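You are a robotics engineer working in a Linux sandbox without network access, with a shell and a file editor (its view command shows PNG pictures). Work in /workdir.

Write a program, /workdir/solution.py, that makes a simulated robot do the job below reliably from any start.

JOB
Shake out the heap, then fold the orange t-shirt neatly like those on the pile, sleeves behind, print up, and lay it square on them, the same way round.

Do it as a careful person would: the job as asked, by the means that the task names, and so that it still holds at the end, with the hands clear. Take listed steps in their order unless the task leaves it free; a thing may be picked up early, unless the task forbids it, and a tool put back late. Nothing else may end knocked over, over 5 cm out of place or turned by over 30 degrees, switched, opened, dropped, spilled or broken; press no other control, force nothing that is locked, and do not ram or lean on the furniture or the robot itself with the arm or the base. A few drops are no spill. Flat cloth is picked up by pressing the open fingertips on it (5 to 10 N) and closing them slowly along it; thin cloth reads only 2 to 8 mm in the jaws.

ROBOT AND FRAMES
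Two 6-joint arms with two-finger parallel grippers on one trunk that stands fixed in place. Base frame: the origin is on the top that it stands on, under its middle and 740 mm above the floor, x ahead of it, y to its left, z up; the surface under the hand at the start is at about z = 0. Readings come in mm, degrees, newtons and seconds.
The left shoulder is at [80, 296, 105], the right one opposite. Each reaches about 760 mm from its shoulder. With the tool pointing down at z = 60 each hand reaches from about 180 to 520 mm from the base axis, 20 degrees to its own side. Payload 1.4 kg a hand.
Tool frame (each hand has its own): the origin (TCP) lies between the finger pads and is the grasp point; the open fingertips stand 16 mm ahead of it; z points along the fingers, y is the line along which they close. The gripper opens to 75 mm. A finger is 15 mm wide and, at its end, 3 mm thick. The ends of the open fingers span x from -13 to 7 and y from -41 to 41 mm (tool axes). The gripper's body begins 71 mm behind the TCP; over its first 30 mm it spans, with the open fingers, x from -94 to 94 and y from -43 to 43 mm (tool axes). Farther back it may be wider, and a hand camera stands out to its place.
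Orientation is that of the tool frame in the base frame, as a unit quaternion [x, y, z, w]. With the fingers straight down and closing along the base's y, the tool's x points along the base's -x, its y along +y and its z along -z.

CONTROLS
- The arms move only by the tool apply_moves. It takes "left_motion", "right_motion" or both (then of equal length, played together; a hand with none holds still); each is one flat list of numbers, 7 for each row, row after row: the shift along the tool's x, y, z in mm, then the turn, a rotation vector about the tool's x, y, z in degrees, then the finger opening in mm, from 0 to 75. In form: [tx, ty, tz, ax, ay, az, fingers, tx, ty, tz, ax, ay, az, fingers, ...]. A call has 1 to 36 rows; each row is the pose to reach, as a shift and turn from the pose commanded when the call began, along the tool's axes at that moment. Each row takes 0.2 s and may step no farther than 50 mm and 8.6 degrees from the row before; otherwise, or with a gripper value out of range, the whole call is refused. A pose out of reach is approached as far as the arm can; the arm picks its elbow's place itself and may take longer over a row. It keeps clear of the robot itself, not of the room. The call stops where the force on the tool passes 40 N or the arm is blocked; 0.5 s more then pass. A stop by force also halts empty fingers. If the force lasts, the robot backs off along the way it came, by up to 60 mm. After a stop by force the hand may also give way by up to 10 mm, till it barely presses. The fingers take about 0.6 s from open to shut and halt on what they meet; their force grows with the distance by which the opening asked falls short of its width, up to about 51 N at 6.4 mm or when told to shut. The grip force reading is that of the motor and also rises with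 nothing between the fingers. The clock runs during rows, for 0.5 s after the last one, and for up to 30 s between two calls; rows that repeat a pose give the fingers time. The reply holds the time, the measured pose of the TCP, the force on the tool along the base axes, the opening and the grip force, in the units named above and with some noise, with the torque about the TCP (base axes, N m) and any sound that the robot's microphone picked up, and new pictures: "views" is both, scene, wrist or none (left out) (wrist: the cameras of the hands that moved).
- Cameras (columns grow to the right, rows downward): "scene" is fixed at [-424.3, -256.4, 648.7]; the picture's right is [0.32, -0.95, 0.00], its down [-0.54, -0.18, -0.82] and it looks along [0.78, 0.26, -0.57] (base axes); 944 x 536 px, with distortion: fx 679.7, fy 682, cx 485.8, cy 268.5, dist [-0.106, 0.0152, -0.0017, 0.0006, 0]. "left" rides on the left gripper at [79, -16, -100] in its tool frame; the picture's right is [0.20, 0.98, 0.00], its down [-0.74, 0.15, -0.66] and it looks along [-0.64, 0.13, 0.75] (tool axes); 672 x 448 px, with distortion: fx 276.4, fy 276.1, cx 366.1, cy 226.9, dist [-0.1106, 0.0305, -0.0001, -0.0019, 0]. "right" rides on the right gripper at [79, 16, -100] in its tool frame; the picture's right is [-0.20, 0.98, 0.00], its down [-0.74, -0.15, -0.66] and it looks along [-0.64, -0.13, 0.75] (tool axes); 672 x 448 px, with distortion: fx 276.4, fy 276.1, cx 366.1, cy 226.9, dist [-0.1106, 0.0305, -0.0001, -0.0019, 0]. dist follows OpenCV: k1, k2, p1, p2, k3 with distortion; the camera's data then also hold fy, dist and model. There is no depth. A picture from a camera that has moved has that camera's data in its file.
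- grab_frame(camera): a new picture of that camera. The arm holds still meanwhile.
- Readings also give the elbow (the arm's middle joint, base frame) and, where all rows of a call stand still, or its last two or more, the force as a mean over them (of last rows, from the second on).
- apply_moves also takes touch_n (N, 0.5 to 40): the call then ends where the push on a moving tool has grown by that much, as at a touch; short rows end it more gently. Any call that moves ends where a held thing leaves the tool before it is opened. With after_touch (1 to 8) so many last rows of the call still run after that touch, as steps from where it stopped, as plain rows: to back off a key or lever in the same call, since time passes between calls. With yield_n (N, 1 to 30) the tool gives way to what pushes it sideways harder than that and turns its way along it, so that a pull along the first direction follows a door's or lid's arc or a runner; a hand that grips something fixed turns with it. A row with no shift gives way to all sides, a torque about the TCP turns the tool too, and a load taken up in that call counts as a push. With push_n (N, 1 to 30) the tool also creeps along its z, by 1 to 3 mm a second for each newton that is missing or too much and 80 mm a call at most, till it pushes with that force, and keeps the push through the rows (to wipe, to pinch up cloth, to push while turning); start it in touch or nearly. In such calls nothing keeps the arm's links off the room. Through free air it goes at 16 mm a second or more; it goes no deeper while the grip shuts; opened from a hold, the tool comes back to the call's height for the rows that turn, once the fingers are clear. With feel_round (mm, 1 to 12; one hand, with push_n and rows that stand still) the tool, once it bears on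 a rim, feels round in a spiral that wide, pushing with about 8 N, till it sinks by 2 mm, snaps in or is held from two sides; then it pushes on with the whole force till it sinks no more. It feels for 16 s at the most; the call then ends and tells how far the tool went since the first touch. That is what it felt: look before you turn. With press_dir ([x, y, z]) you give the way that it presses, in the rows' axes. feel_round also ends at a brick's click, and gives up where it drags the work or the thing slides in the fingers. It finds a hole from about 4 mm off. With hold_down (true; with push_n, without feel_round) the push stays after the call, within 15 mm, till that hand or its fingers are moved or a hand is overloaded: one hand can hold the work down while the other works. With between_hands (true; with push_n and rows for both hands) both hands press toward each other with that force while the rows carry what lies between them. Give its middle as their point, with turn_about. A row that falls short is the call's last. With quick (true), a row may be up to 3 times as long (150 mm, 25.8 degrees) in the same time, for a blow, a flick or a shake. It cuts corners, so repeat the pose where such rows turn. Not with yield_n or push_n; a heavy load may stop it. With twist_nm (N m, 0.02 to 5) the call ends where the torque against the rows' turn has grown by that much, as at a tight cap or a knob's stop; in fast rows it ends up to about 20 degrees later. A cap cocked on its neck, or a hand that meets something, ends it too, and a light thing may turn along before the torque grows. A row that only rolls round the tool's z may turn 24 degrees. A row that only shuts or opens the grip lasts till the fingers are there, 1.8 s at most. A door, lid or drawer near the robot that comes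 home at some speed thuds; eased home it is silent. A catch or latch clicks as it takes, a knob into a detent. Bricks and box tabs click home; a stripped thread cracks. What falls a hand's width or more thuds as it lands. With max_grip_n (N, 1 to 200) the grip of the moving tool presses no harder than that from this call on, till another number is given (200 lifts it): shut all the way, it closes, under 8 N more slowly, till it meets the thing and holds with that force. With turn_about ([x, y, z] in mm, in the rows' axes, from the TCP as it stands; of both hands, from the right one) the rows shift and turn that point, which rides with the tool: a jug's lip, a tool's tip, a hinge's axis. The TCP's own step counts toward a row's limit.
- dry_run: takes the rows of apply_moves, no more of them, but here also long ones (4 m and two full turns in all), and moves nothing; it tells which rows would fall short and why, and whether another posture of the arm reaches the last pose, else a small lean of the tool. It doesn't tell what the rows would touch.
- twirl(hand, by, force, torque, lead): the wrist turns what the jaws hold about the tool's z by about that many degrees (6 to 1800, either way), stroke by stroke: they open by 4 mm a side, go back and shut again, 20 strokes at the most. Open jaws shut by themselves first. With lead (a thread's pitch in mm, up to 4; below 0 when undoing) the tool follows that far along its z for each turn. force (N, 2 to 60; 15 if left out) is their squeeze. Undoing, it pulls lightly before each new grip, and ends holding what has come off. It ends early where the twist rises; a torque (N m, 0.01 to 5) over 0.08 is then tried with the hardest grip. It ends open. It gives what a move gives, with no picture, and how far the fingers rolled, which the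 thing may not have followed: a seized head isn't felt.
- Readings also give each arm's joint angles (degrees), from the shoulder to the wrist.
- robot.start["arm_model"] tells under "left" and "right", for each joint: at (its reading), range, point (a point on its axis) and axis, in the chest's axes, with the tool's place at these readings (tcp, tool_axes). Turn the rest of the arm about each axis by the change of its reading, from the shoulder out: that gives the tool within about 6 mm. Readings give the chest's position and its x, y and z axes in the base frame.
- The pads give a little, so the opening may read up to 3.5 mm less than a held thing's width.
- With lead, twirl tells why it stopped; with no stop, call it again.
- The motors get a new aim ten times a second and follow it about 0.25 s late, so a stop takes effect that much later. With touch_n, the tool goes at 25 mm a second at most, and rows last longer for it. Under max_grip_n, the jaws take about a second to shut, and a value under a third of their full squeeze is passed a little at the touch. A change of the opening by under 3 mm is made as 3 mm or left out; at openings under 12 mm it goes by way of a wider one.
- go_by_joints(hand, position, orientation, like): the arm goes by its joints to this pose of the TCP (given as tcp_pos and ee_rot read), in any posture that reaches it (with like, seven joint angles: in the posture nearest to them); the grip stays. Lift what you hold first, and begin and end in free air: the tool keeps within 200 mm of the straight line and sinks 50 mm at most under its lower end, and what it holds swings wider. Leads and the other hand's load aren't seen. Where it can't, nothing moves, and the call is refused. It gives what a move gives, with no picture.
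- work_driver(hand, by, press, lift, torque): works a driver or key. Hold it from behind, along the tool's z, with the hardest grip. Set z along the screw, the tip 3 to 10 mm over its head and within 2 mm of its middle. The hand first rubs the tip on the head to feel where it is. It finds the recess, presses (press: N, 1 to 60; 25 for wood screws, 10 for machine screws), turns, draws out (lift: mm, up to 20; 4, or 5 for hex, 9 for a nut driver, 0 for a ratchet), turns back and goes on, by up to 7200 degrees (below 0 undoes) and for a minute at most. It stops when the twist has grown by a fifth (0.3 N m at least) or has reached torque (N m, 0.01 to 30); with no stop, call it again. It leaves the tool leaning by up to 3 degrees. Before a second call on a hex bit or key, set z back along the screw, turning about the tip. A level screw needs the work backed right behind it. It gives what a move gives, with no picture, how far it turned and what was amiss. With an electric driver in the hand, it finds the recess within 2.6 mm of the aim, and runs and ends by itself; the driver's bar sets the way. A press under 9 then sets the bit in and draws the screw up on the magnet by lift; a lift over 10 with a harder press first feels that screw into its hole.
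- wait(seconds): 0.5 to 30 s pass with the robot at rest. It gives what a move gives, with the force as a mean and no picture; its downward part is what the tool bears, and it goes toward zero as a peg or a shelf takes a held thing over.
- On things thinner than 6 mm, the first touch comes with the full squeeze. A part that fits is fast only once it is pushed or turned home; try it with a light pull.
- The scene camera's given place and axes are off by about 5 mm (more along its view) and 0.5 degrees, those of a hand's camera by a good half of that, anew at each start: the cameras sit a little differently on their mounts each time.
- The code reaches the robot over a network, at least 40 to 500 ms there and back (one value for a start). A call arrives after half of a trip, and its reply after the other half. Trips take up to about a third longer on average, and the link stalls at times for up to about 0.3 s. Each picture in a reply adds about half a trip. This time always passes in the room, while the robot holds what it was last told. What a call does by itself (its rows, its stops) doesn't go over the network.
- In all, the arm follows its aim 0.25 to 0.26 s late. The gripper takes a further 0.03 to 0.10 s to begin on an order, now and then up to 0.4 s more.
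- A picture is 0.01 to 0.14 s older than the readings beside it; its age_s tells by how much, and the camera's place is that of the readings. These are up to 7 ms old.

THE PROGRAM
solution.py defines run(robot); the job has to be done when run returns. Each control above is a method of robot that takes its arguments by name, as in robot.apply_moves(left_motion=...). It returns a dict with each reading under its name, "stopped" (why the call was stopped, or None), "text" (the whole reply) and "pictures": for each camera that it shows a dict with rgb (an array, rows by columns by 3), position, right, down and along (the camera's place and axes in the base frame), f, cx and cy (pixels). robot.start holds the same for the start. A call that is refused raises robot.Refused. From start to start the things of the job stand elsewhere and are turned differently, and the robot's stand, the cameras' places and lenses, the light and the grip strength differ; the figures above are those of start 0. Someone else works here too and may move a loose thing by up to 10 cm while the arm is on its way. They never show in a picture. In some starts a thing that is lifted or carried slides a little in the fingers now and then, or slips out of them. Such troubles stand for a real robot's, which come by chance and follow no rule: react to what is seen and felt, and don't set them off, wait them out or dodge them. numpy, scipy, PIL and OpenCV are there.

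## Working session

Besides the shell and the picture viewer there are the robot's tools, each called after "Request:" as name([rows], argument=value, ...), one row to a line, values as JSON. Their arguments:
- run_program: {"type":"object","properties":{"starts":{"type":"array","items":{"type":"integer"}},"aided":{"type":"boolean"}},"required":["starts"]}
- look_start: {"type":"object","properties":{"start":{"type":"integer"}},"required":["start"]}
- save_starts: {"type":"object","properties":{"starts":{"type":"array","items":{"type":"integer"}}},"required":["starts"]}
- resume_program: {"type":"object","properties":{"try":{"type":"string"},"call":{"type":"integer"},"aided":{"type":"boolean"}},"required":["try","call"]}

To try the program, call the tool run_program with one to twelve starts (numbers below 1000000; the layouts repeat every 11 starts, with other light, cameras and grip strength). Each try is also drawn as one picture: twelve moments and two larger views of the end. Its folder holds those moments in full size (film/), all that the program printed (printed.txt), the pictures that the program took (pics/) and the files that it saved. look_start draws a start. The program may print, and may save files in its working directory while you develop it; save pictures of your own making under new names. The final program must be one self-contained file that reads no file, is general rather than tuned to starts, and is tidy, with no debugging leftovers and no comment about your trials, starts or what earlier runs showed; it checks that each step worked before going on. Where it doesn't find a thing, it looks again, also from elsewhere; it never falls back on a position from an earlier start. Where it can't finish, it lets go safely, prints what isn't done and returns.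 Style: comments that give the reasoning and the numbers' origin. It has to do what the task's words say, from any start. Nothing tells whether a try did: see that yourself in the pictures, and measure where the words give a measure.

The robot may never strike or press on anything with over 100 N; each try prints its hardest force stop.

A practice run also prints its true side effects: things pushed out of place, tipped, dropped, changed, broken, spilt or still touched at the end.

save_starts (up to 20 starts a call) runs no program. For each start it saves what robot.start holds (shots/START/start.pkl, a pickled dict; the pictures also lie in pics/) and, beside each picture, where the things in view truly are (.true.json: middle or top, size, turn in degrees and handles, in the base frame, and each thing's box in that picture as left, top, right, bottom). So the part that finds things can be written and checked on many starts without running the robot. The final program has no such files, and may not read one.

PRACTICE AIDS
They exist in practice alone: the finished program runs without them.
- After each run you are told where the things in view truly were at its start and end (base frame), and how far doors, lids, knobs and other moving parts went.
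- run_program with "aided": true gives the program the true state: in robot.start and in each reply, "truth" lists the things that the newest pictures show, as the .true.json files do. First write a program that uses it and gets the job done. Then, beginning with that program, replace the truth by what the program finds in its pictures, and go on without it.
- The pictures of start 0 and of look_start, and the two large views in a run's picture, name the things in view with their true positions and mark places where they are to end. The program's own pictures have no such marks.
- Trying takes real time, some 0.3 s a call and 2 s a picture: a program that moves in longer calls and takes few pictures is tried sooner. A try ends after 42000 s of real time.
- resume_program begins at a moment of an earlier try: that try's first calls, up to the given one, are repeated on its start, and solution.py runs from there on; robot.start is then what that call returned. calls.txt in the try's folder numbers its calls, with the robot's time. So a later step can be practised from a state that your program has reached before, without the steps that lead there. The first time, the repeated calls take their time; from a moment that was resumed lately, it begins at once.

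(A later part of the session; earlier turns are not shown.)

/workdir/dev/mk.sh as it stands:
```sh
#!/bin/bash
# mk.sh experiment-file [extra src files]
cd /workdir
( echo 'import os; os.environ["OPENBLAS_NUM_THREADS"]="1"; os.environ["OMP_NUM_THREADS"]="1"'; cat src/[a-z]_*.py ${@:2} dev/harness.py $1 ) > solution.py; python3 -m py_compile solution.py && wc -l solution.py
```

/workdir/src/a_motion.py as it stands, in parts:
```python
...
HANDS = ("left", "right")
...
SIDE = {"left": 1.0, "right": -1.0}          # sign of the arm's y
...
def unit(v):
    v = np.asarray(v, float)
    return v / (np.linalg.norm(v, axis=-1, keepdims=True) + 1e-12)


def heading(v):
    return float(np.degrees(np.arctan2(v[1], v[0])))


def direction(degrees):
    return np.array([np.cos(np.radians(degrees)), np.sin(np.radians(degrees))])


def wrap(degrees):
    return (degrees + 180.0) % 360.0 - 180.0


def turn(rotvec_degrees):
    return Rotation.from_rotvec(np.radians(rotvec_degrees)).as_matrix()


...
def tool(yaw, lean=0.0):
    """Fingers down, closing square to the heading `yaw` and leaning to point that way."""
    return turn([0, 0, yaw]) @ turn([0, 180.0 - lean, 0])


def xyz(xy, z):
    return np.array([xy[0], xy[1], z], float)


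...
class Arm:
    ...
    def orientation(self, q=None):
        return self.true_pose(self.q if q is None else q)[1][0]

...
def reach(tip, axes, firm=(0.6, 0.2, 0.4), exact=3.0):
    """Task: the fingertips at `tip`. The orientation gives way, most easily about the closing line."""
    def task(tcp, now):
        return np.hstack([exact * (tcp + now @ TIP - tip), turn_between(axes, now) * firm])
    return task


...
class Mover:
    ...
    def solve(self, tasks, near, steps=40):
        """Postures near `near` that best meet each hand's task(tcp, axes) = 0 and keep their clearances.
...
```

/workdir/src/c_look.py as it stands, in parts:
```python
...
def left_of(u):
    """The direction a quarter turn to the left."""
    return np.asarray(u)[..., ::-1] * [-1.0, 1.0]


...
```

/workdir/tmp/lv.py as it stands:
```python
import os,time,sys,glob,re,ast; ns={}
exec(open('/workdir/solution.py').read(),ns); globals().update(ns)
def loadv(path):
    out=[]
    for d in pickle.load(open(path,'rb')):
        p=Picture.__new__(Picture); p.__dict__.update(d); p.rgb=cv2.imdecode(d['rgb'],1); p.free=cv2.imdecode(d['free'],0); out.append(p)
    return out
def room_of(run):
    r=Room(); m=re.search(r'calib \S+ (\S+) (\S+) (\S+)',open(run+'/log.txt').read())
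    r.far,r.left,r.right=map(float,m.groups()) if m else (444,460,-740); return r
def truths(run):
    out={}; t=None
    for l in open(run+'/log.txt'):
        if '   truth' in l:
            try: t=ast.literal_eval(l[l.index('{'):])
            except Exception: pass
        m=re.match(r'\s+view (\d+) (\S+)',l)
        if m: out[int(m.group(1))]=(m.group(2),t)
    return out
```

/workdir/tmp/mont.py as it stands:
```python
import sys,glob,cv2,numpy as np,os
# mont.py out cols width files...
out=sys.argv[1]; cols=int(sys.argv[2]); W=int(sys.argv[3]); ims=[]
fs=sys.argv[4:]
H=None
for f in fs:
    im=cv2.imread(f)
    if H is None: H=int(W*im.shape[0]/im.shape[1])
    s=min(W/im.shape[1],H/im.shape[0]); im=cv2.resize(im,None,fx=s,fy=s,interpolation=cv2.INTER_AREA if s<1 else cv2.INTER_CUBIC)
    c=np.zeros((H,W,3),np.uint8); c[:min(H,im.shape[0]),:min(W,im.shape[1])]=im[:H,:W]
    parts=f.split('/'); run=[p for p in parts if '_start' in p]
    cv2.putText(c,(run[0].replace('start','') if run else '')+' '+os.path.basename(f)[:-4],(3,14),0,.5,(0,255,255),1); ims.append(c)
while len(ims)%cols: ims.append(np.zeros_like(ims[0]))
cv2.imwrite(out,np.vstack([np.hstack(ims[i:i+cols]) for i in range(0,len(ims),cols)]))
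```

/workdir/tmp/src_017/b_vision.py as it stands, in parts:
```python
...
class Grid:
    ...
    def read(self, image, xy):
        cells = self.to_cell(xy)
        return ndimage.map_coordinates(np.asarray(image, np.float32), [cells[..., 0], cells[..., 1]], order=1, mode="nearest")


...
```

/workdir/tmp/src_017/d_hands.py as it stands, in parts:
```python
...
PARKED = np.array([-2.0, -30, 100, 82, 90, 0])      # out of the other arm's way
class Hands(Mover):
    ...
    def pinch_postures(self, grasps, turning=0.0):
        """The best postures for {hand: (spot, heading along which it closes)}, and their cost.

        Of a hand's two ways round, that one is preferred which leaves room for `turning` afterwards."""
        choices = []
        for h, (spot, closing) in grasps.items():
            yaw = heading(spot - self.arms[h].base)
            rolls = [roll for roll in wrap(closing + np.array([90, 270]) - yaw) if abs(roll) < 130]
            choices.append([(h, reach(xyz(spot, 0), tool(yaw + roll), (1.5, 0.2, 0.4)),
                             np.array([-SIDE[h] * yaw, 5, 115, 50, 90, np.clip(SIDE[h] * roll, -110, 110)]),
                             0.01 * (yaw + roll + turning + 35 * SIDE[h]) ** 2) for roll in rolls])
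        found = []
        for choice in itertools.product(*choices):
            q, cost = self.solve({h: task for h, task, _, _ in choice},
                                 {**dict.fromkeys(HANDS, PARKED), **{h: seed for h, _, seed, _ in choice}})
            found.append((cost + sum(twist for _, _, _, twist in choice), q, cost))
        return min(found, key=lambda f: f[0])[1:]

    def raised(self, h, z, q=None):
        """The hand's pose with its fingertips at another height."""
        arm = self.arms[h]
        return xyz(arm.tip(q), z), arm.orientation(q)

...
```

View /workdir/tmp/m.jpg

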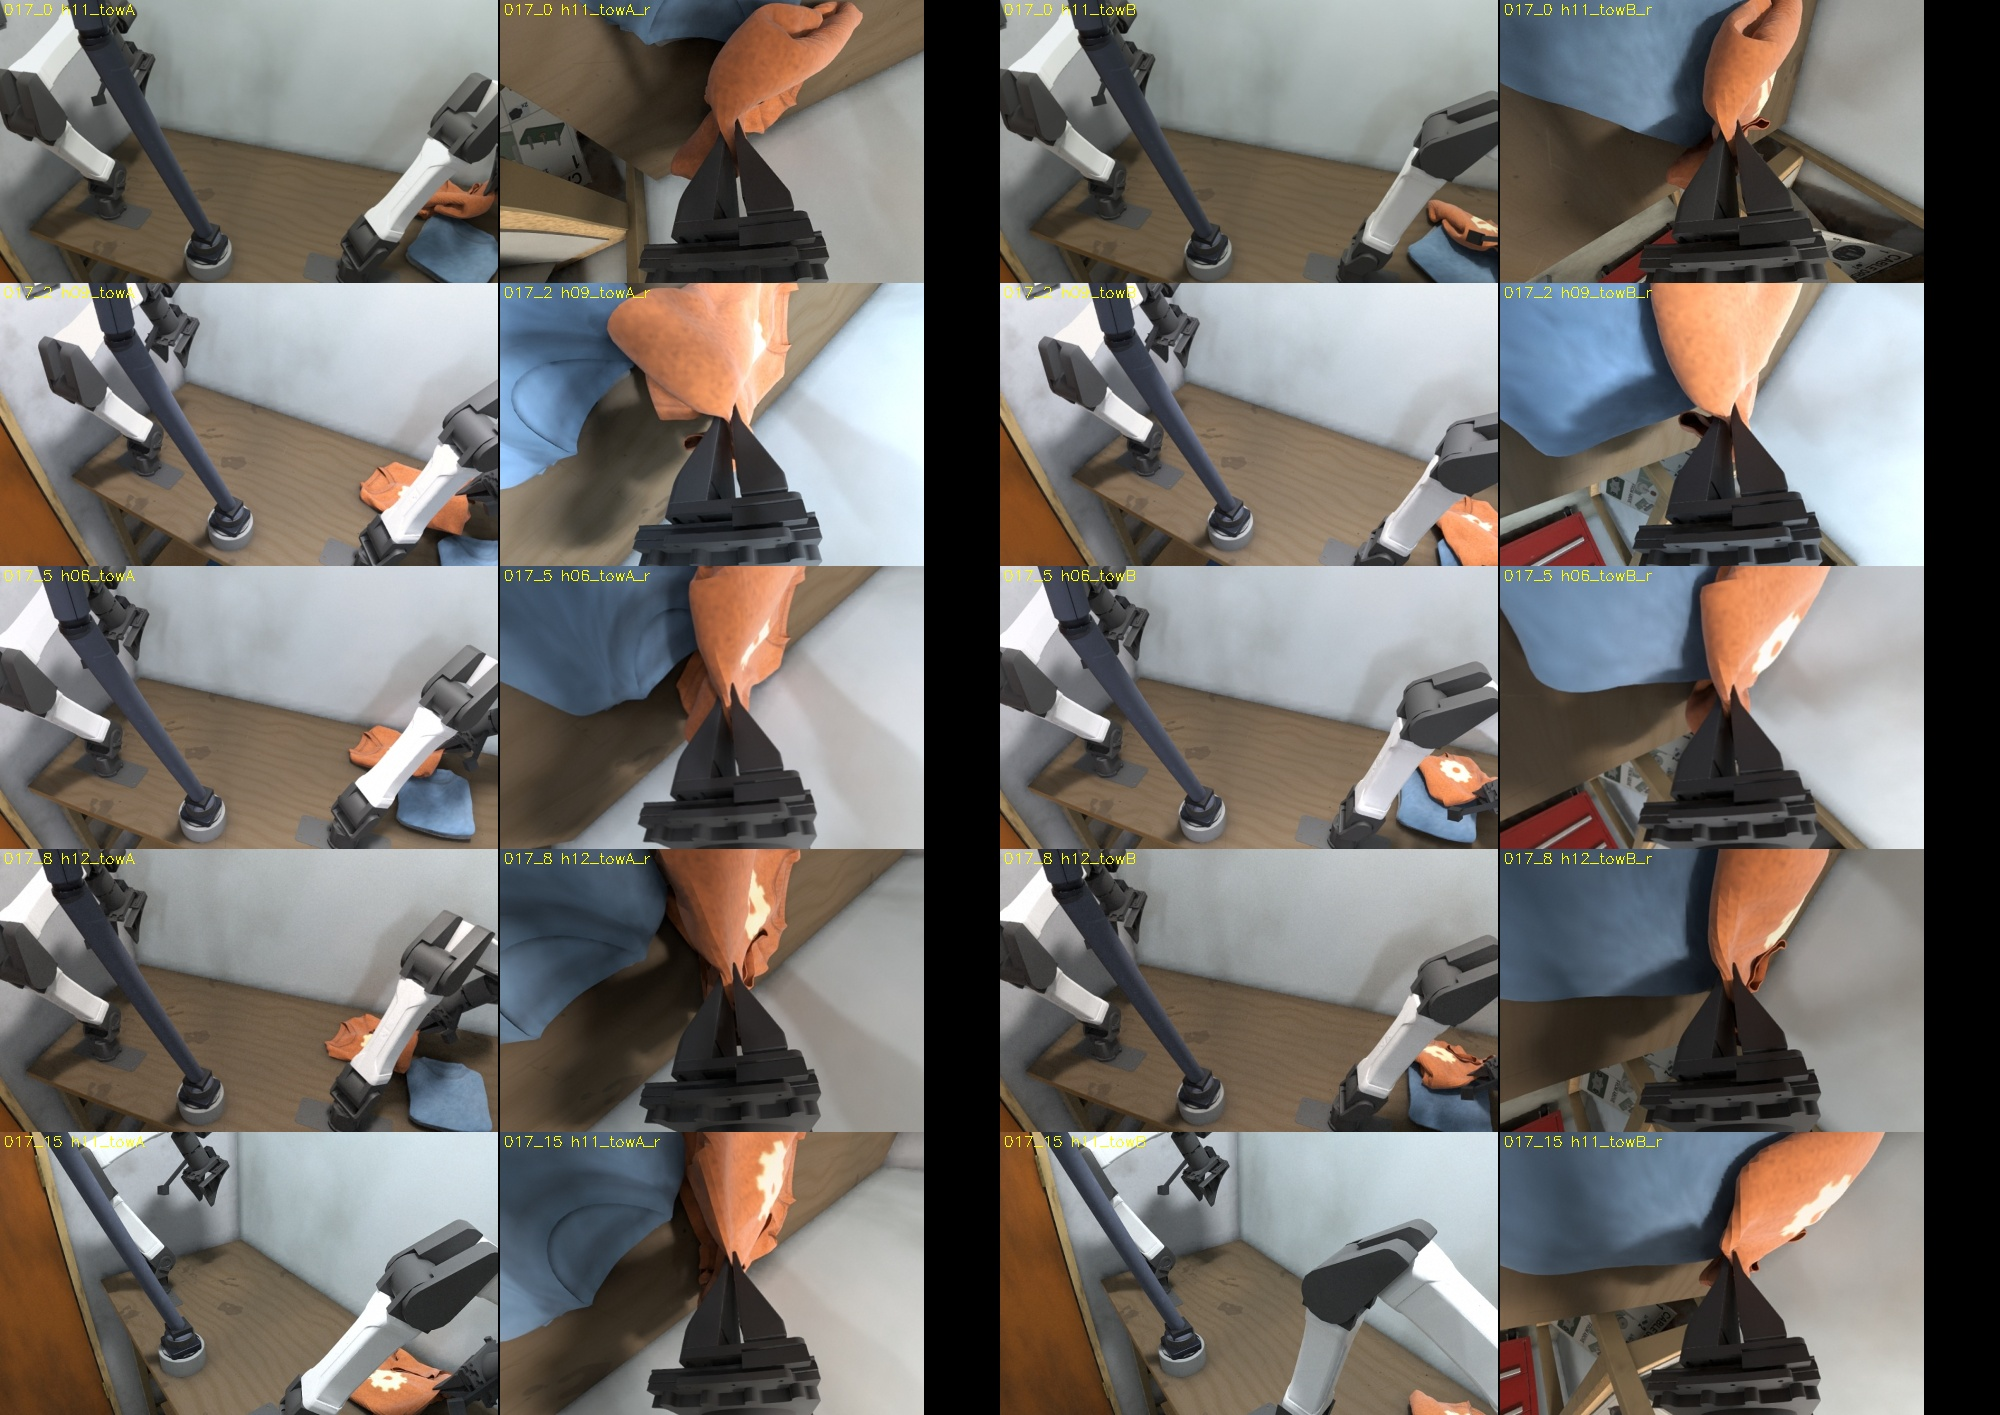

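```bash
cd /workdir/tmp; cat > t35.py <<'E'
from t29 import *
for hd in (-20,0,20):
  print('heading',hd)
  c=direction(hd); l=left_of(c)
  for x in (240,270,300):
    row=[]
    for y in (-100,-150,-200,-250):
        cen=np.array([x,y*1.])
        q,c2=w.pinch_postures({'left':(cen+55*c+75*l,hd),'right':(cen-82*c+75*l,hd)})
        yaws=[heading(w.arms[h].orientation(q[h])[:,1])-90 for h in HANDS]
        for b,z in ((75,50),(0,120),(-75,58)):
            tips={'left':xyz(cen+55*c+b*l,z),'right':xyz(cen-82*c+b*l,z)}
            q,c1=w.solve({h:reach(tips[h],tool(a),(.4,.2,.3)) for h,a in zip(HANDS,yaws)},q)
        row.append('%4.0f/%4.0f %s'%(c2,c1,np.round(wrap(np.array(yaws)-hd))))
    print(x,' | '.join(row))
E
python3 t35.py
```

```text
heading -20
240   36/  45 [-90.  90.] |   48/  92 [-90.  88.] |  712/ 729 [-102.   35.] |  904/4056 [-94.  22.]
270  331/  71 [-80.  59.] |  496/ 139 [-76.  53.] |  275/ 216 [-72.  91.] | 2370/1093 [-100.    1.]
300  125/  77 [-94.  83.] |  692/ 135 [-77.  44.] | 7186/ 256 [93. -4.] | 1288/ 368 [-58.  24.]
heading 0
240    4/  37 [-90.  90.] |  255/  77 [-113.   90.] | 1615/ 808 [-130.    7.] | 2297/ 482 [-142.   -0.]
270  153/  41 [-95.  90.] |   59/  64 [-92.  89.] |  149/ 118 [-94.  90.] |  126/ 220 [-87.  92.]
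300   71/  45 [-91.  89.] |   78/  64 [-91.  86.] |   66/ 129 [-89.  91.] |   42/ 124 [-92. -91.]
heading 20
240    0/  16 [-90.  90.] | 1156/ 104 [-140.   33.] | 1601/ 224 [-103.  123.] | 5269/ 134 [-138.   52.]
270   74/  23 [-93.  88.] |  386/  47 [-122.   78.] |   31/  55 [-92. -92.] |  294/ 122 [-89. 106.]
300  588/ 135 [-128.   59.] |   54/  40 [ -90. -101.] |   35/  65 [-92. -92.] |   57/  99 [-90. -90.]
```

```bash
cd /workdir; python3 - <<'E'
s=open('src/d_hands.py').read()
old=s[s.index("        choices = []\n        for h, (spot, closing)"):s.index("    def raised(")]
new='''        choices, parked = [], dict.fromkeys(HANDS, PARKED)
        for h, (spot, closing) in grasps.items():
            yaw = heading(spot - self.arms[h].base)
            # Each hand is first placed alone, leaning away from the other, so that they meet from their own sides.
            away = unit(spot - np.mean([s for s, _ in grasps.values()], 0))
            lean = turn(15 * np.cross([0, 0, 1], xyz(away, 0)))
            choices.append([(h, reach(xyz(spot, 0), tool(yaw + roll), (1.5, 0.2, 0.4)),
                             self.solve({h: reach(xyz(spot, 0), lean @ tool(yaw + roll))},
                                        {**parked, h: np.array([-SIDE[h] * yaw, 5, 115, 50, 90, np.clip(SIDE[h] * roll, -110, 110)])})[0][h],
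                             0.01 * (yaw + roll + turning + 35 * SIDE[h]) ** 2)
                            for roll in wrap(closing + np.array([90, 270]) - yaw) if abs(roll) < 130])
        found = []
        for choice in itertools.product(*choices):
            q, cost = self.solve({h: task for h, task, _, _ in choice}, {**parked, **{h: seed for h, _, seed, _ in choice}})
            found.append((cost + sum(twist for _, _, _, twist in choice), q, cost))
        return min(found, key=lambda f: f[0])[1:]

'''
s=s.replace(old,new); open('src/d_hands.py','w').write(s)
E
dev/mk.sh dev/e14.py; cd tmp; time python3 t35.py
```

```text
1422 solution.py
heading -20
240   18/ 141 [-91.  91.] |    6/  56 [85. 90.] |   96/1002 [-92.  98.] |  111/5910 [-93. 104.]
270   28/  20 [87. 96.] |  105/  34 [ 85. 104.] |  211/ 138 [ 83. 107.] |  283/ 838 [-88. 118.]
300 1037/  70 [-99. 138.] |  573/  90 [-97. 116.] |  751/ 124 [-93. 126.] |  901/ 147 [-85. 129.]
heading 0
240    3/  60 [-90.  90.] |    9/  73 [-89.  90.] |   21/1608 [-87.  95.] |  116/6264 [-92.  95.]
270   16/  45 [-84.  92.] |   25/  63 [-83.  92.] |   22/ 116 [-88.  96.] |   76/ 206 [-90.  96.]
300  211/  37 [-93. 113.] |   22/  67 [-92.  95.] |   49/  94 [-91. 102.] |   55/ 131 [-90. 100.]
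heading 20
240    0/  16 [-90.  90.] |    0/  30 [-90.  90.] |  125/  75 [-89.  74.] | 3109/  97 [-70. -48.]
270    0/  23 [-90.  90.] |    0/  41 [-90.  90.] |    1/  80 [-90.  92.] |  171/  87 [-87. -69.]
300    0/  46 [-90.  90.] |    0/  57 [-90.  90.] |    2/  73 [-90.  90.] |   11/ 125 [-90.  92.]
real	0m4.849s
user	0m4.807s
sys	0m0.040s
```

```bash
cd /workdir; python3 tmp/mont.py tmp/m.jpg 4 480 $(for s in 0 2 7 8 9 11 15; do ls runs/017_start$s/v*side*.jpg; done)
```

```text
(no output)
```

View /workdir/tmp/m.jpg

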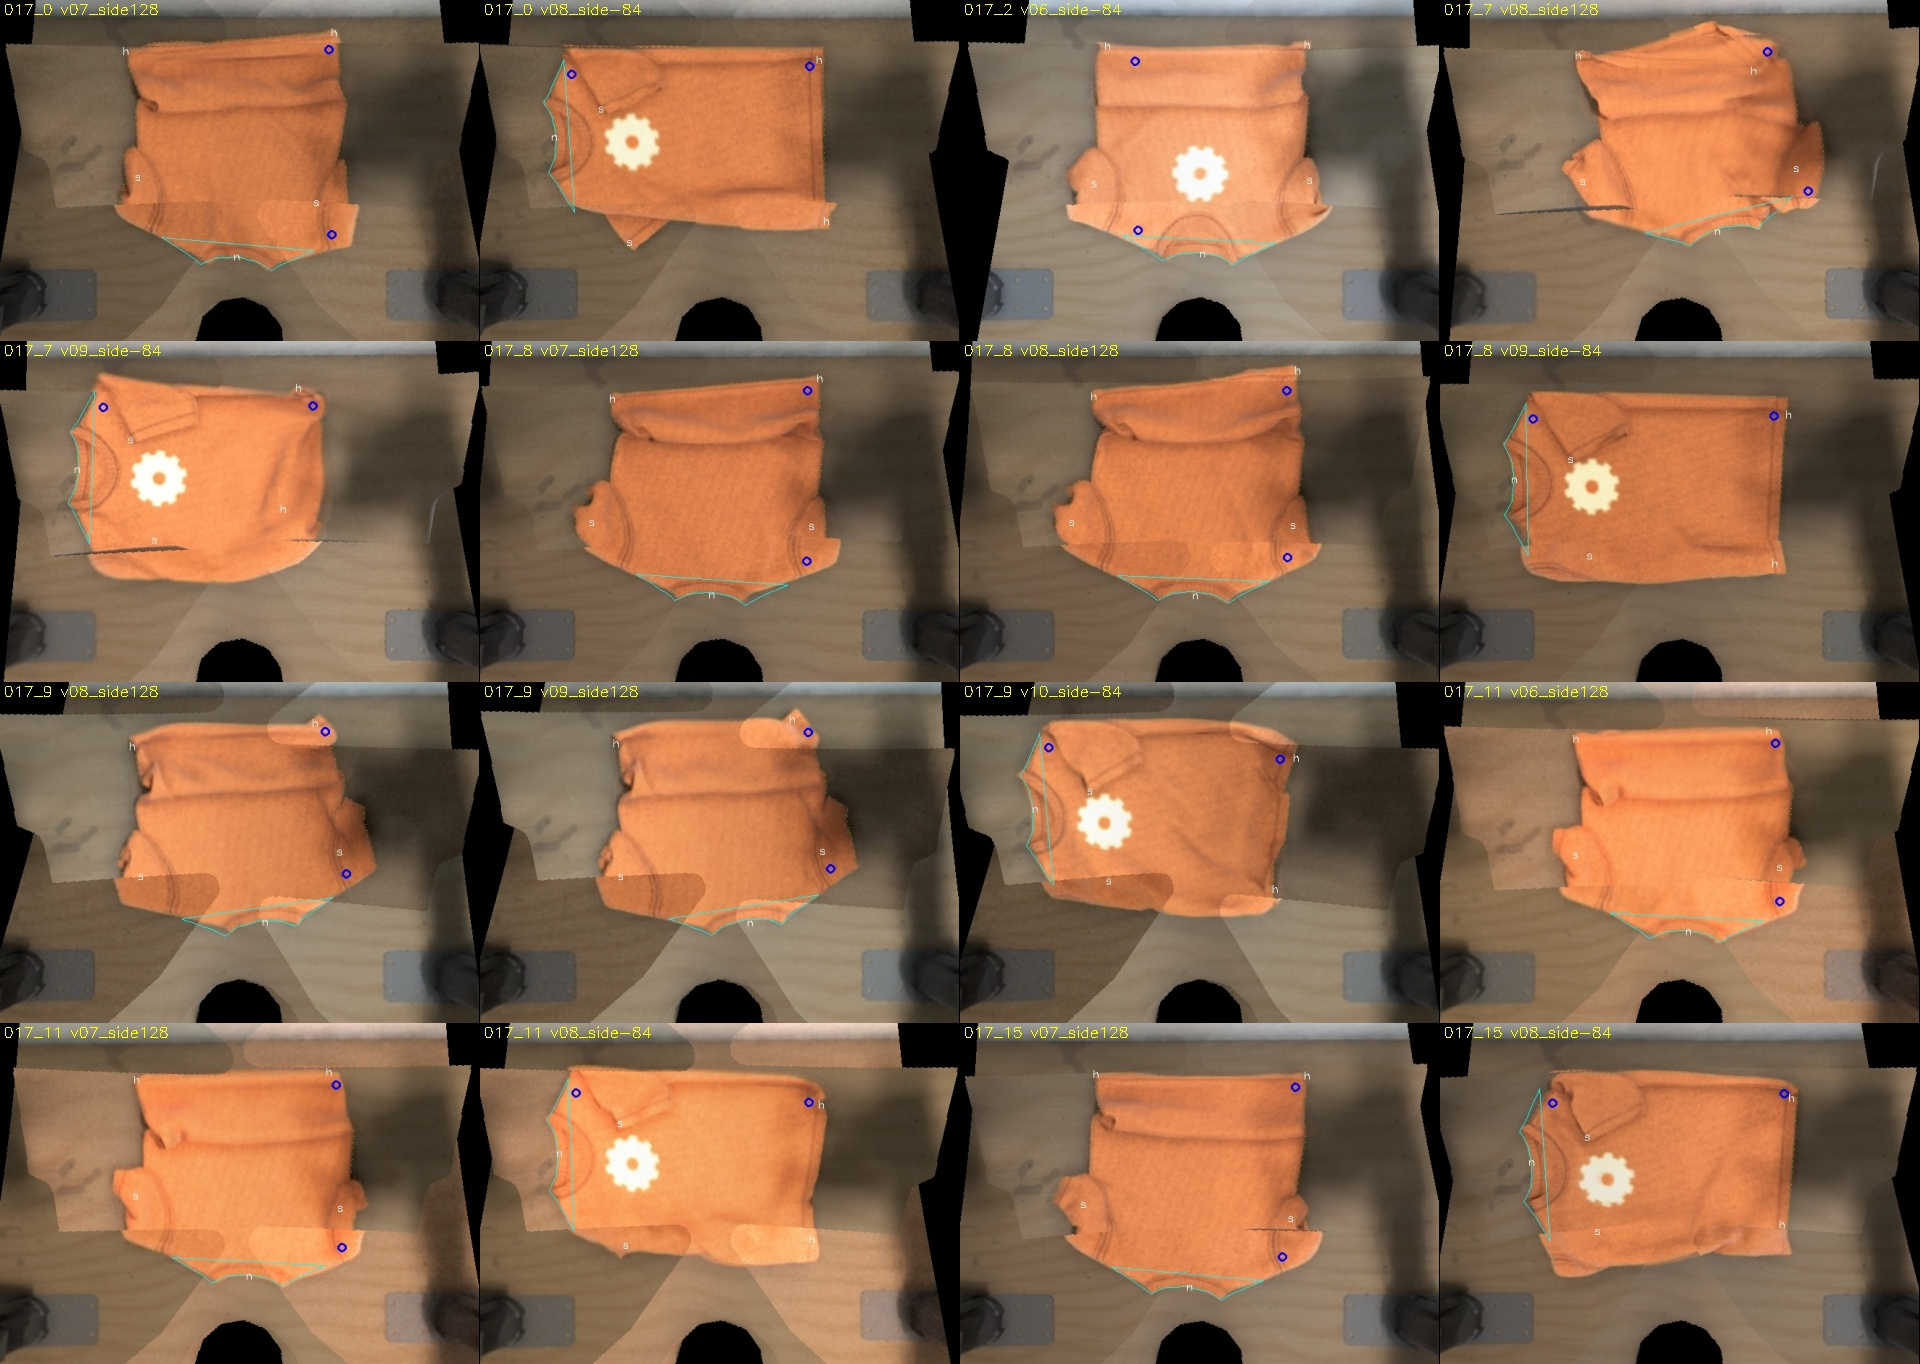

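```bash
cd /workdir && ls dev src tmp | head -150 && wc -l src/*.py dev/*.py && cat src/a_motion.py
```

```text
dev:
base.py
common.py
e1.py
e10.py
e11.py
e12.py
e13.py
e14.py
e2.py
e3.py
e4.py
e5.py
e6.py
e7.py
e8.py
e9.py
harness.py
lib0.py
lib1.py
mk.sh
none.py
state
state017
state018

src:
a_motion.py
b_vision.py
c_look.py
d_hands.py
e_spread.py
f_pile.py

tmp:
a.png
b.png
ba.py
ba1.txt
ba2.txt
c_0_fold2.jpg
c_0_half.jpg
c_0_packet.jpg
c_15_fold2.jpg
c_15_half.jpg
c_15_packet.jpg
c_2_fold2.jpg
c_2_half.jpg
c_2_packet.jpg
c_5_fold2.jpg
c_5_half.jpg
c_5_packet.jpg
c_7_fold2.jpg
c_7_half.jpg
c_7_packet.jpg
c_8_fold2.jpg
c_8_half.jpg
c_8_packet.jpg
c_9_fold2.jpg
c_9_half.jpg
c_9_packet.jpg
chroma.py
crop.py
fake.py
fitm.py
h01_fold1.jpg
h01_fold1.pkl
h02_fold1.jpg
h02_fold1.pkl
h03_fold2.jpg
h03_fold2.pkl
h03_mid.jpg
h03_over.jpg
h03_over.pkl
h03_packet.jpg
h03_packet.pkl
h03_placed.jpg
h03_placed.pkl
h04_end.jpg
h04_end.pkl
h04_mid.jpg
h05_fold1.jpg
h05_mid.jpg
h06_fold1.jpg
h06_tow.jpg
h07_mid.jpg
h07_tow.jpg
h08_mid.jpg
h08_tow.jpg
h09_mid.jpg
h10_tow.jpg
h11_tow.jpg
h12_tow.jpg
h14_tow.jpg
h15_tow.jpg
h16_tow.jpg
h18_tow.jpg
h19_tow.jpg
h20_tow.jpg
h_left.jpg
kin.py
log.txt
lv.py
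m.jpg
m1.jpg
m2.jpg
mont.py
sph.py
src_016
src_017
t1.py
t10.py
t11.py
t12.py
t13.py
t14.py
t15.py
t16.py
t17.py
t18.py
t19.py
t2.py
t20.py
t21.py
t22.py
t23.py
t24.py
t25.py
t26.py
t27.py
t28.py
t29.py
t3.py
t30.py
t31.py
t32.py
t33.py
t34.py
t35.py
t4.py
t5.py
t6.py
t7.py
t8.py
t9.py
two.pkl
v01.pkl
v01_faceup.jpg
v01_trail.jpg
v02.pkl
   313 src/a_motion.py
   211 src/b_vision.py
   169 src/c_look.py
   245 src/d_hands.py
   213 src/e_spread.py
   143 src/f_pile.py
    22 dev/base.py
    29 dev/common.py
    16 dev/e1.py
   135 dev/e10.py
   136 dev/e11.py
    12 dev/e12.py
    62 dev/e13.py
    64 dev/e14.py
    36 dev/e2.py
    43 dev/e3.py
    32 dev/e4.py
    19 dev/e5.py
    65 dev/e6.py
    27 dev/e7.py
   121 dev/e8.py
   147 dev/e9.py
    63 dev/harness.py
    98 dev/lib0.py
    22 dev/lib1.py
     1 dev/none.py
  2444 total
import itertools

import cv2
import numpy as np
from scipy import ndimage
from scipy.spatial.transform import Rotation

HANDS = ("left", "right")
OTHER = {"left": "right", "right": "left"}
SIDE = {"left": 1.0, "right": -1.0}          # sign of the arm's y
JOINTS = [0, 1, 3, 4, 5, 6]                  # the third of the seven readings is a dummy
TIP = np.array([-3.0, 0.0, 16.0])            # middle of the fingertips' ends, tool frame
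OPEN = 75.0
ROW_MM, ROW_DEG = 48.0, 8.3                  # just inside a row's limits of 50 mm and 8.6 degrees


class Trouble(Exception):
    """A step did not work; the message says what was seen or felt."""


class Missed(Trouble):
    """A pinch took no cloth, and everything lies as it did."""


# ---------------------------------------------------------------- geometry

def unit(v):
    v = np.asarray(v, float)
    return v / (np.linalg.norm(v, axis=-1, keepdims=True) + 1e-12)


def heading(v):
    return float(np.degrees(np.arctan2(v[1], v[0])))


def direction(degrees):
    return np.array([np.cos(np.radians(degrees)), np.sin(np.radians(degrees))])


def wrap(degrees):
    return (degrees + 180.0) % 360.0 - 180.0


def turn(rotvec_degrees):
    return Rotation.from_rotvec(np.radians(rotvec_degrees)).as_matrix()


def turn_between(a, b):
    """Rotation vector (degrees, in a's axes) that takes orientation a to b."""
    return np.degrees(Rotation.from_matrix(a.T @ b).as_rotvec())


def tool(yaw, lean=0.0):
    """Fingers down, closing square to the heading `yaw` and leaning to point that way."""
    return turn([0, 0, yaw]) @ turn([0, 180.0 - lean, 0])


def xyz(xy, z):
    return np.array([xy[0], xy[1], z], float)


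# ---------------------------------------------------------------- one arm

class Room:
    """The bounds of the free space over the table, and the robot's fixed parts as balls."""

    def __init__(self):
        self.far, self.left, self.right = 435.0, 440.0, -420.0      # cautious, until measured
        mast = [[0, 0, 30, 55], [0, 0, 90, 40], [-25, 0, 170, 30], [-50, 0, 250, 30]]
        # Shoulders and foot plates, with the 30 mm that the robot itself keeps from them.
        bases = [[60, side * y, z, r] for side in (1, -1) for y, z, r in ((300, 97, 78), (228, 0, 72), (372, 0, 72))]
        self.fixed = np.array(mast + bases, float)
        self.caution = 0.0              # more clearance, for a move that is tried again


class Arm:
    """Kinematics of one arm, both as the motors read it and as it truly stands."""

    # Balls that cover the hand, tool frame: x, y, z, radius (from the gripper's stated spans).
    HAND = np.array([[-45, 0, -160, 38], [-45, 0, -115, 40], [-70, 32, -72, 24], [-70, -32, -72, 24],
                     [-15, 25, -62, 26], [-15, -25, -62, 26], [30, 0, -110, 16], [85, 0, -105, 16],
                     [-3, 22, -14, 20], [-3, -22, -14, 20]], float)

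    def __init__(self, name, start, room):
        model, chest = start["arm_model"][name], np.array(start["chest position"])
        self.name, self.room = name, room
        self.zero = np.array(model["at"])[JOINTS]
        self.limits = np.array(model["range"])[JOINTS] + [2.0, -2.0]
        self.limits[2, 0] = 25.0            # the arm is straight at 12 degrees, and rows can't be followed near there
        axes = unit(np.array(model["axis"])[JOINTS])
        self.cross = np.cross(np.eye(3), axes[:, None])
        self.axes, self.points = axes, np.array(model["point"])[JOINTS] + chest
        self.base = self.points[0, :2]
        self.tcp = np.array(model["tcp"]) + chest
        self.axes0 = Rotation.from_matrix(np.array(model["tool_axes"]).T).as_matrix()
        _, shoulder, elbow, wrist, motor, _ = self.points
        ahead = axes[4] * np.sign((motor - wrist) @ axes[4])
        hump = 55 * unit(np.cross(wrist - elbow, axes[2]))     # the forearm starts off the elbow's axis
        balls = [(1, shoulder + f * (elbow - shoulder), 40) for f in (0.25, 0.5, 0.75, 1.0)]
        balls += [(2, elbow + f * (wrist - elbow) + (1 - f) * hump, 40) for f in (0, 0.25, 0.5, 0.75, 1)]
        balls += [(3, motor + 25 * ahead, 42)]
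        balls += [(5, self.tcp + self.axes0 @ b[:3], b[3]) for b in self.HAND]
        self.link, self.centres, self.radii = (np.array(v) for v in zip(*balls))
        # What the calibration finds: joint offsets, a shift, and how the camera sits on its mount.
        self.offset, self.shift = np.zeros(6), np.zeros(3)
        self.mount_turn, self.mount_shift = np.zeros(3), np.zeros(3)
        lens = start["pictures"][name]
        place, axes_now = np.array(start[name + "_tcp_pos"]), Rotation.from_quat(start[name + "_ee_rot"]).as_matrix()
        self.lens_at = axes_now.T @ (lens["position"] - place)
        self.lens_axes = axes_now.T @ np.stack([lens["right"], lens["down"], lens["along"]], 1)
        self.q, self.grip = self.zero.copy(), OPEN         # as commanded
        self.commanded = (place, axes_now)

    def links(self, q):
        """Each link's turn and shift away from the start posture, for rows of joint readings."""
        angle = np.radians(np.atleast_2d(q) - self.zero)[..., None, None]
        own = np.eye(3) + np.sin(angle) * self.cross + (1 - np.cos(angle)) * (self.cross @ self.cross)
        slip = self.points - (own @ self.points[..., None])[..., 0]
        turns, shifts = [own[:, 0]], [slip[:, 0]]
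        for i in range(1, 6):
            shifts.append(shifts[-1] + (turns[-1] @ slip[:, i, :, None])[..., 0])
            turns.append(turns[-1] @ own[:, i])
        return np.stack(turns, 1), np.stack(shifts, 1)

    def read_pose(self, q, shift=0.0):
        """TCP, tool axes and the balls' centres, where the robot believes them to be."""
        turns, shifts = self.links(q)
        shifts = shifts + shift
        balls = (turns[:, self.link] @ self.centres[..., None])[..., 0] + shifts[:, self.link]
        return turns[:, 5] @ self.tcp + shifts[:, 5], turns[:, 5] @ self.axes0, balls

    def true_pose(self, q):
        return self.read_pose(q + self.offset, self.shift)

    def tip(self, q=None):
        tcp, axes, _ = self.true_pose(self.q if q is None else q)
        return tcp[0] + axes[0] @ TIP

    def orientation(self, q=None):
        return self.true_pose(self.q if q is None else q)[1][0]

    def lens(self, tcp, axes):
        return tcp + axes @ (self.lens_at + self.mount_shift), axes @ turn(self.mount_turn) @ self.lens_axes

    def balls(self, q=None):
        return np.c_[self.true_pose(self.q if q is None else q)[2][0], self.radii]

    def crowding(self, q, balls, read, others):
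        """By how many mm (or degrees) each clearance is missed.

        The room meets the true `balls`; the robot guards itself by those it has `read`, and `others`."""
        room, r, n = self.room, self.radii, len(balls)
        hand, hand_r = read[:, -len(self.HAND):], self.HAND[:, 3]
        # The elbow swings out behind the table, where the walls have door frames and ledges: more room there.
        aside = r + np.where(self.link < 3, 45, 15) + 0.6 * np.maximum(-80 - balls[..., 0], 0)
        gaps = [room.far - 12 - r - balls[..., 0], room.left - aside - balls[..., 1],
                balls[..., 1] - aside - room.right, (balls[..., 2] - r - 4)[:, :-2],
                2 * (q - self.limits[:, 0]), 2 * (self.limits[:, 1] - q)]
        # The margins are those at which dry_run stops objecting, plus a few millimetres.
        for mine, mine_r, theirs, their_r, margin in (
                (read[:, 4:], r[4:], others, r, 31),
                (hand, hand_r, room.fixed[None, :, :3], room.fixed[:, 3], 14),
                (hand, hand_r, read[:, :4], r[:4], 22)):
            apart = np.linalg.norm(mine[:, :, None] - theirs[:, None], axis=-1)
            gaps.append((apart - mine_r[:, None] - their_r - margin - room.caution).min(2).reshape(n, -1))
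        return np.maximum(-np.hstack(gaps), 0)


def reach(tip, axes, firm=(0.6, 0.2, 0.4), exact=3.0):
    """Task: the fingertips at `tip`. The orientation gives way, most easily about the closing line."""
    def task(tcp, now):
        return np.hstack([exact * (tcp + now @ TIP - tip), turn_between(axes, now) * firm])
    return task


# ---------------------------------------------------------------- both arms

class Mover:
    """Plans paths in joint space and plays them as rows."""

    def __init__(self, robot):
        self.robot, self.reply, self.room = robot, robot.start, Room()
        self.arms = {h: Arm(h, robot.start, self.room) for h in HANDS}
        self.adrift = set(HANDS)
        self.anchor()

    def joints(self, h):
        return np.array(self.reply[h + "_joint angles"])[JOINTS]

    def take_reading(self, h):
        self.arms[h].q = self.joints(h)
        self.arms[h].commanded = (np.array(self.reply[h + "_tcp_pos"]), Rotation.from_quat(self.reply[h + "_ee_rot"]).as_matrix())

    def anchor(self):
        """Rows count from the commanded pose, which can't be read: where it is in doubt, command the present one."""
        for h in sorted(self.adrift):
            self.take_reading(h)
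            try:
                self.reply = self.robot.go_by_joints(hand=h, position=list(self.reply[h + "_tcp_pos"]),
                                                     orientation=list(self.reply[h + "_ee_rot"]),
                                                     like=list(self.reply[h + "_joint angles"]))
                self.adrift.remove(h)
            except self.robot.Refused:
                pass            # the measured pose is then the best guess, good to some millimetres

    def solve(self, tasks, near, steps=40):
        """Postures near `near` that best meet each hand's task(tcp, axes) = 0 and keep their clearances.

        A hand without a task stays as it is. Returns the postures and the cost that remains."""
        hands, n = list(tasks), 6 * len(tasks)
        probe = np.vstack([np.zeros(n), 0.02 * np.eye(n)])
        still = {h: self.arms[h].read_pose(near[h])[2] for h in HANDS if h not in tasks}
        q, best, damping = np.concatenate([near[h] for h in hands]), None, 0.02
        for _ in range(steps):
            tried = dict(zip(hands, np.split(q + probe, len(hands), 1)))
            poses = {h: self.arms[h].true_pose(tried[h]) for h in hands}
            read = {**still, **{h: self.arms[h].read_pose(tried[h])[2] for h in hands}}
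            miss = np.hstack([tasks[h](*poses[h][:2]) for h in hands]
                             + [3 * self.arms[h].crowding(tried[h], poses[h][2], read[h], read[OTHER[h]]) for h in hands])
            cost = miss[0] @ miss[0]
            if best is None or cost < best[1]:
                settled = best is not None and best[1] - cost < 1e-3 * cost + 0.01
                best, damping = (q, cost, miss), damping / 3
                if settled:
                    break
            else:
                damping = 6 * damping + 0.05
            slope = (best[2][1:] - best[2][0]) / 0.02
            step = np.linalg.solve(slope @ slope.T + damping * np.eye(n), -slope @ best[2][0])
            q = best[0] + step * min(1.0, 25.0 / (np.abs(step).max() + 1e-9))
        return {**near, **dict(zip(hands, np.split(best[0], len(hands))))}, best[1]

    def postures(self, aims, near):
        """Postures for {hand: (tip, axes)}."""
        return self.solve({h: reach(*aim) for h, aim in aims.items()}, near)[0]

    def stretch_of(self, h, a, b):
        """The share of one row's limit that the step between two postures takes."""
        tcp, axes, _ = self.arms[h].read_pose(np.array([a, b]))
        return max(np.linalg.norm(tcp[1] - tcp[0]) / ROW_MM, np.linalg.norm(turn_between(*axes)) / ROW_DEG)

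    def leg(self, a, b, hands, straight, pace, rows):
        """Postures, one a row, from a to b; the fingertips go straight, or as the joints take them."""
        def blend(f):
            return {h: a[h] + f * (b[h] - a[h]) for h in HANDS}

        quarters = [blend(f) for f in np.linspace(0, 1, 5)]
        length = max(sum(self.stretch_of(h, u[h], v[h]) for u, v in zip(quarters, quarters[1:])) for h in hands)
        n = max(rows, int(np.ceil(1.05 * length / pace)))
        path = [a]
        for k in range(1, n):
            f, guide, tasks = k / n, blend(k / n), {}
            for h in hands:
                arm = self.arms[h]
                tip = (1 - f) * arm.tip(a[h]) + f * arm.tip(b[h]) if straight else arm.tip(guide[h])
                tasks[h] = reach(tip, arm.orientation(guide[h]), (0.5, 0.5, 0.5), 3.0 if straight else 0.3)
            path.append(self.solve(tasks, {h: path[-1][h] + (b[h] - a[h]) / n for h in HANDS}, 8)[0])
        return path[1:] + [b]

    def move(self, *steps, pace=1.0, **options):
        """Plays steps in one go. A step holds for each moving hand (tip, axes) or a joint posture.

        It may also hold "grip" (one opening, or one a hand), "rows" (at least so many) and "pace"
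        (share of the greatest speed). Returns None, or why the robot stopped short."""
        hands = [h for h in HANDS if any(h in s or h in np.atleast_1d(s.get("hold", ())) for s in steps)]
        q = {h: self.arms[h].q for h in HANDS}
        grip = {h: self.arms[h].grip for h in HANDS}
        limit = 3.0 if options.get("quick") else 1.0
        rows = []
        for step in steps:
            aims = {h: step[h] for h in hands if isinstance(step.get(h), tuple)}
            given = {h: np.asarray(step[h], float) for h in hands if h in step and h not in aims}
            goal = self.postures(aims, {**q, **given}) if aims else {**q, **given}
            path = self.leg(q, goal, hands, step.get("straight", not given), limit * step.get("pace", pace),
                            step.get("rows", 1))
            want = step.get("grip", {})
            want = {**grip, **(want if isinstance(want, dict) else dict.fromkeys(hands, want))}
            for k, there in enumerate(path, 1):
                parts = next(n for n in itertools.count(1) if all(
                    self.stretch_of(h, *pair) < limit for h in hands
                    for pair in itertools.pairwise(np.linspace(q[h], there[h], n + 1))))
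                for part in range(1, parts + 1):
                    f = (k - 1 + part / parts) / len(path)
                    rows.append({h: (q[h] + part / parts * (there[h] - q[h]), grip[h] + f * (want[h] - grip[h]))
                                 for h in hands})
                q = there
            grip = want
        for first in range(0, len(rows), 36):
            why = self.play(rows[first:first + 36], options)
            if why:
                return why
        return None

    def play(self, rows, options):
        motions, poses = {}, {}
        for h in rows[0]:
            place, axes = self.arms[h].commanded
            poses[h] = self.arms[h].read_pose(np.array([row[h][0] for row in rows]))
            table = np.c_[(poses[h][0] - place) @ axes, turn_between(axes, poses[h][1]), [row[h][1] for row in rows]]
            motions[h + "_motion"] = table.ravel().tolist()
        self.reply = self.robot.apply_moves(**motions, **options)
        why = self.reply["stopped"] or ("out of reach" if "out of reach" in self.reply["text"] else None)
        for h in rows[0]:
            arm = self.arms[h]
            arm.q, arm.grip = rows[-1][h]
            arm.commanded = (poses[h][0][-1], poses[h][1][-1])
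            if why:
                # The command was cut off near where the hand stands; the next anchor makes that exact.
                self.take_reading(h)
                self.adrift.add(h)
                if arm.grip > 0 or self.reply[h + "_opening"] > 15:
                    arm.grip = float(np.clip(self.reply[h + "_opening"], 0, OPEN))
        return why
```

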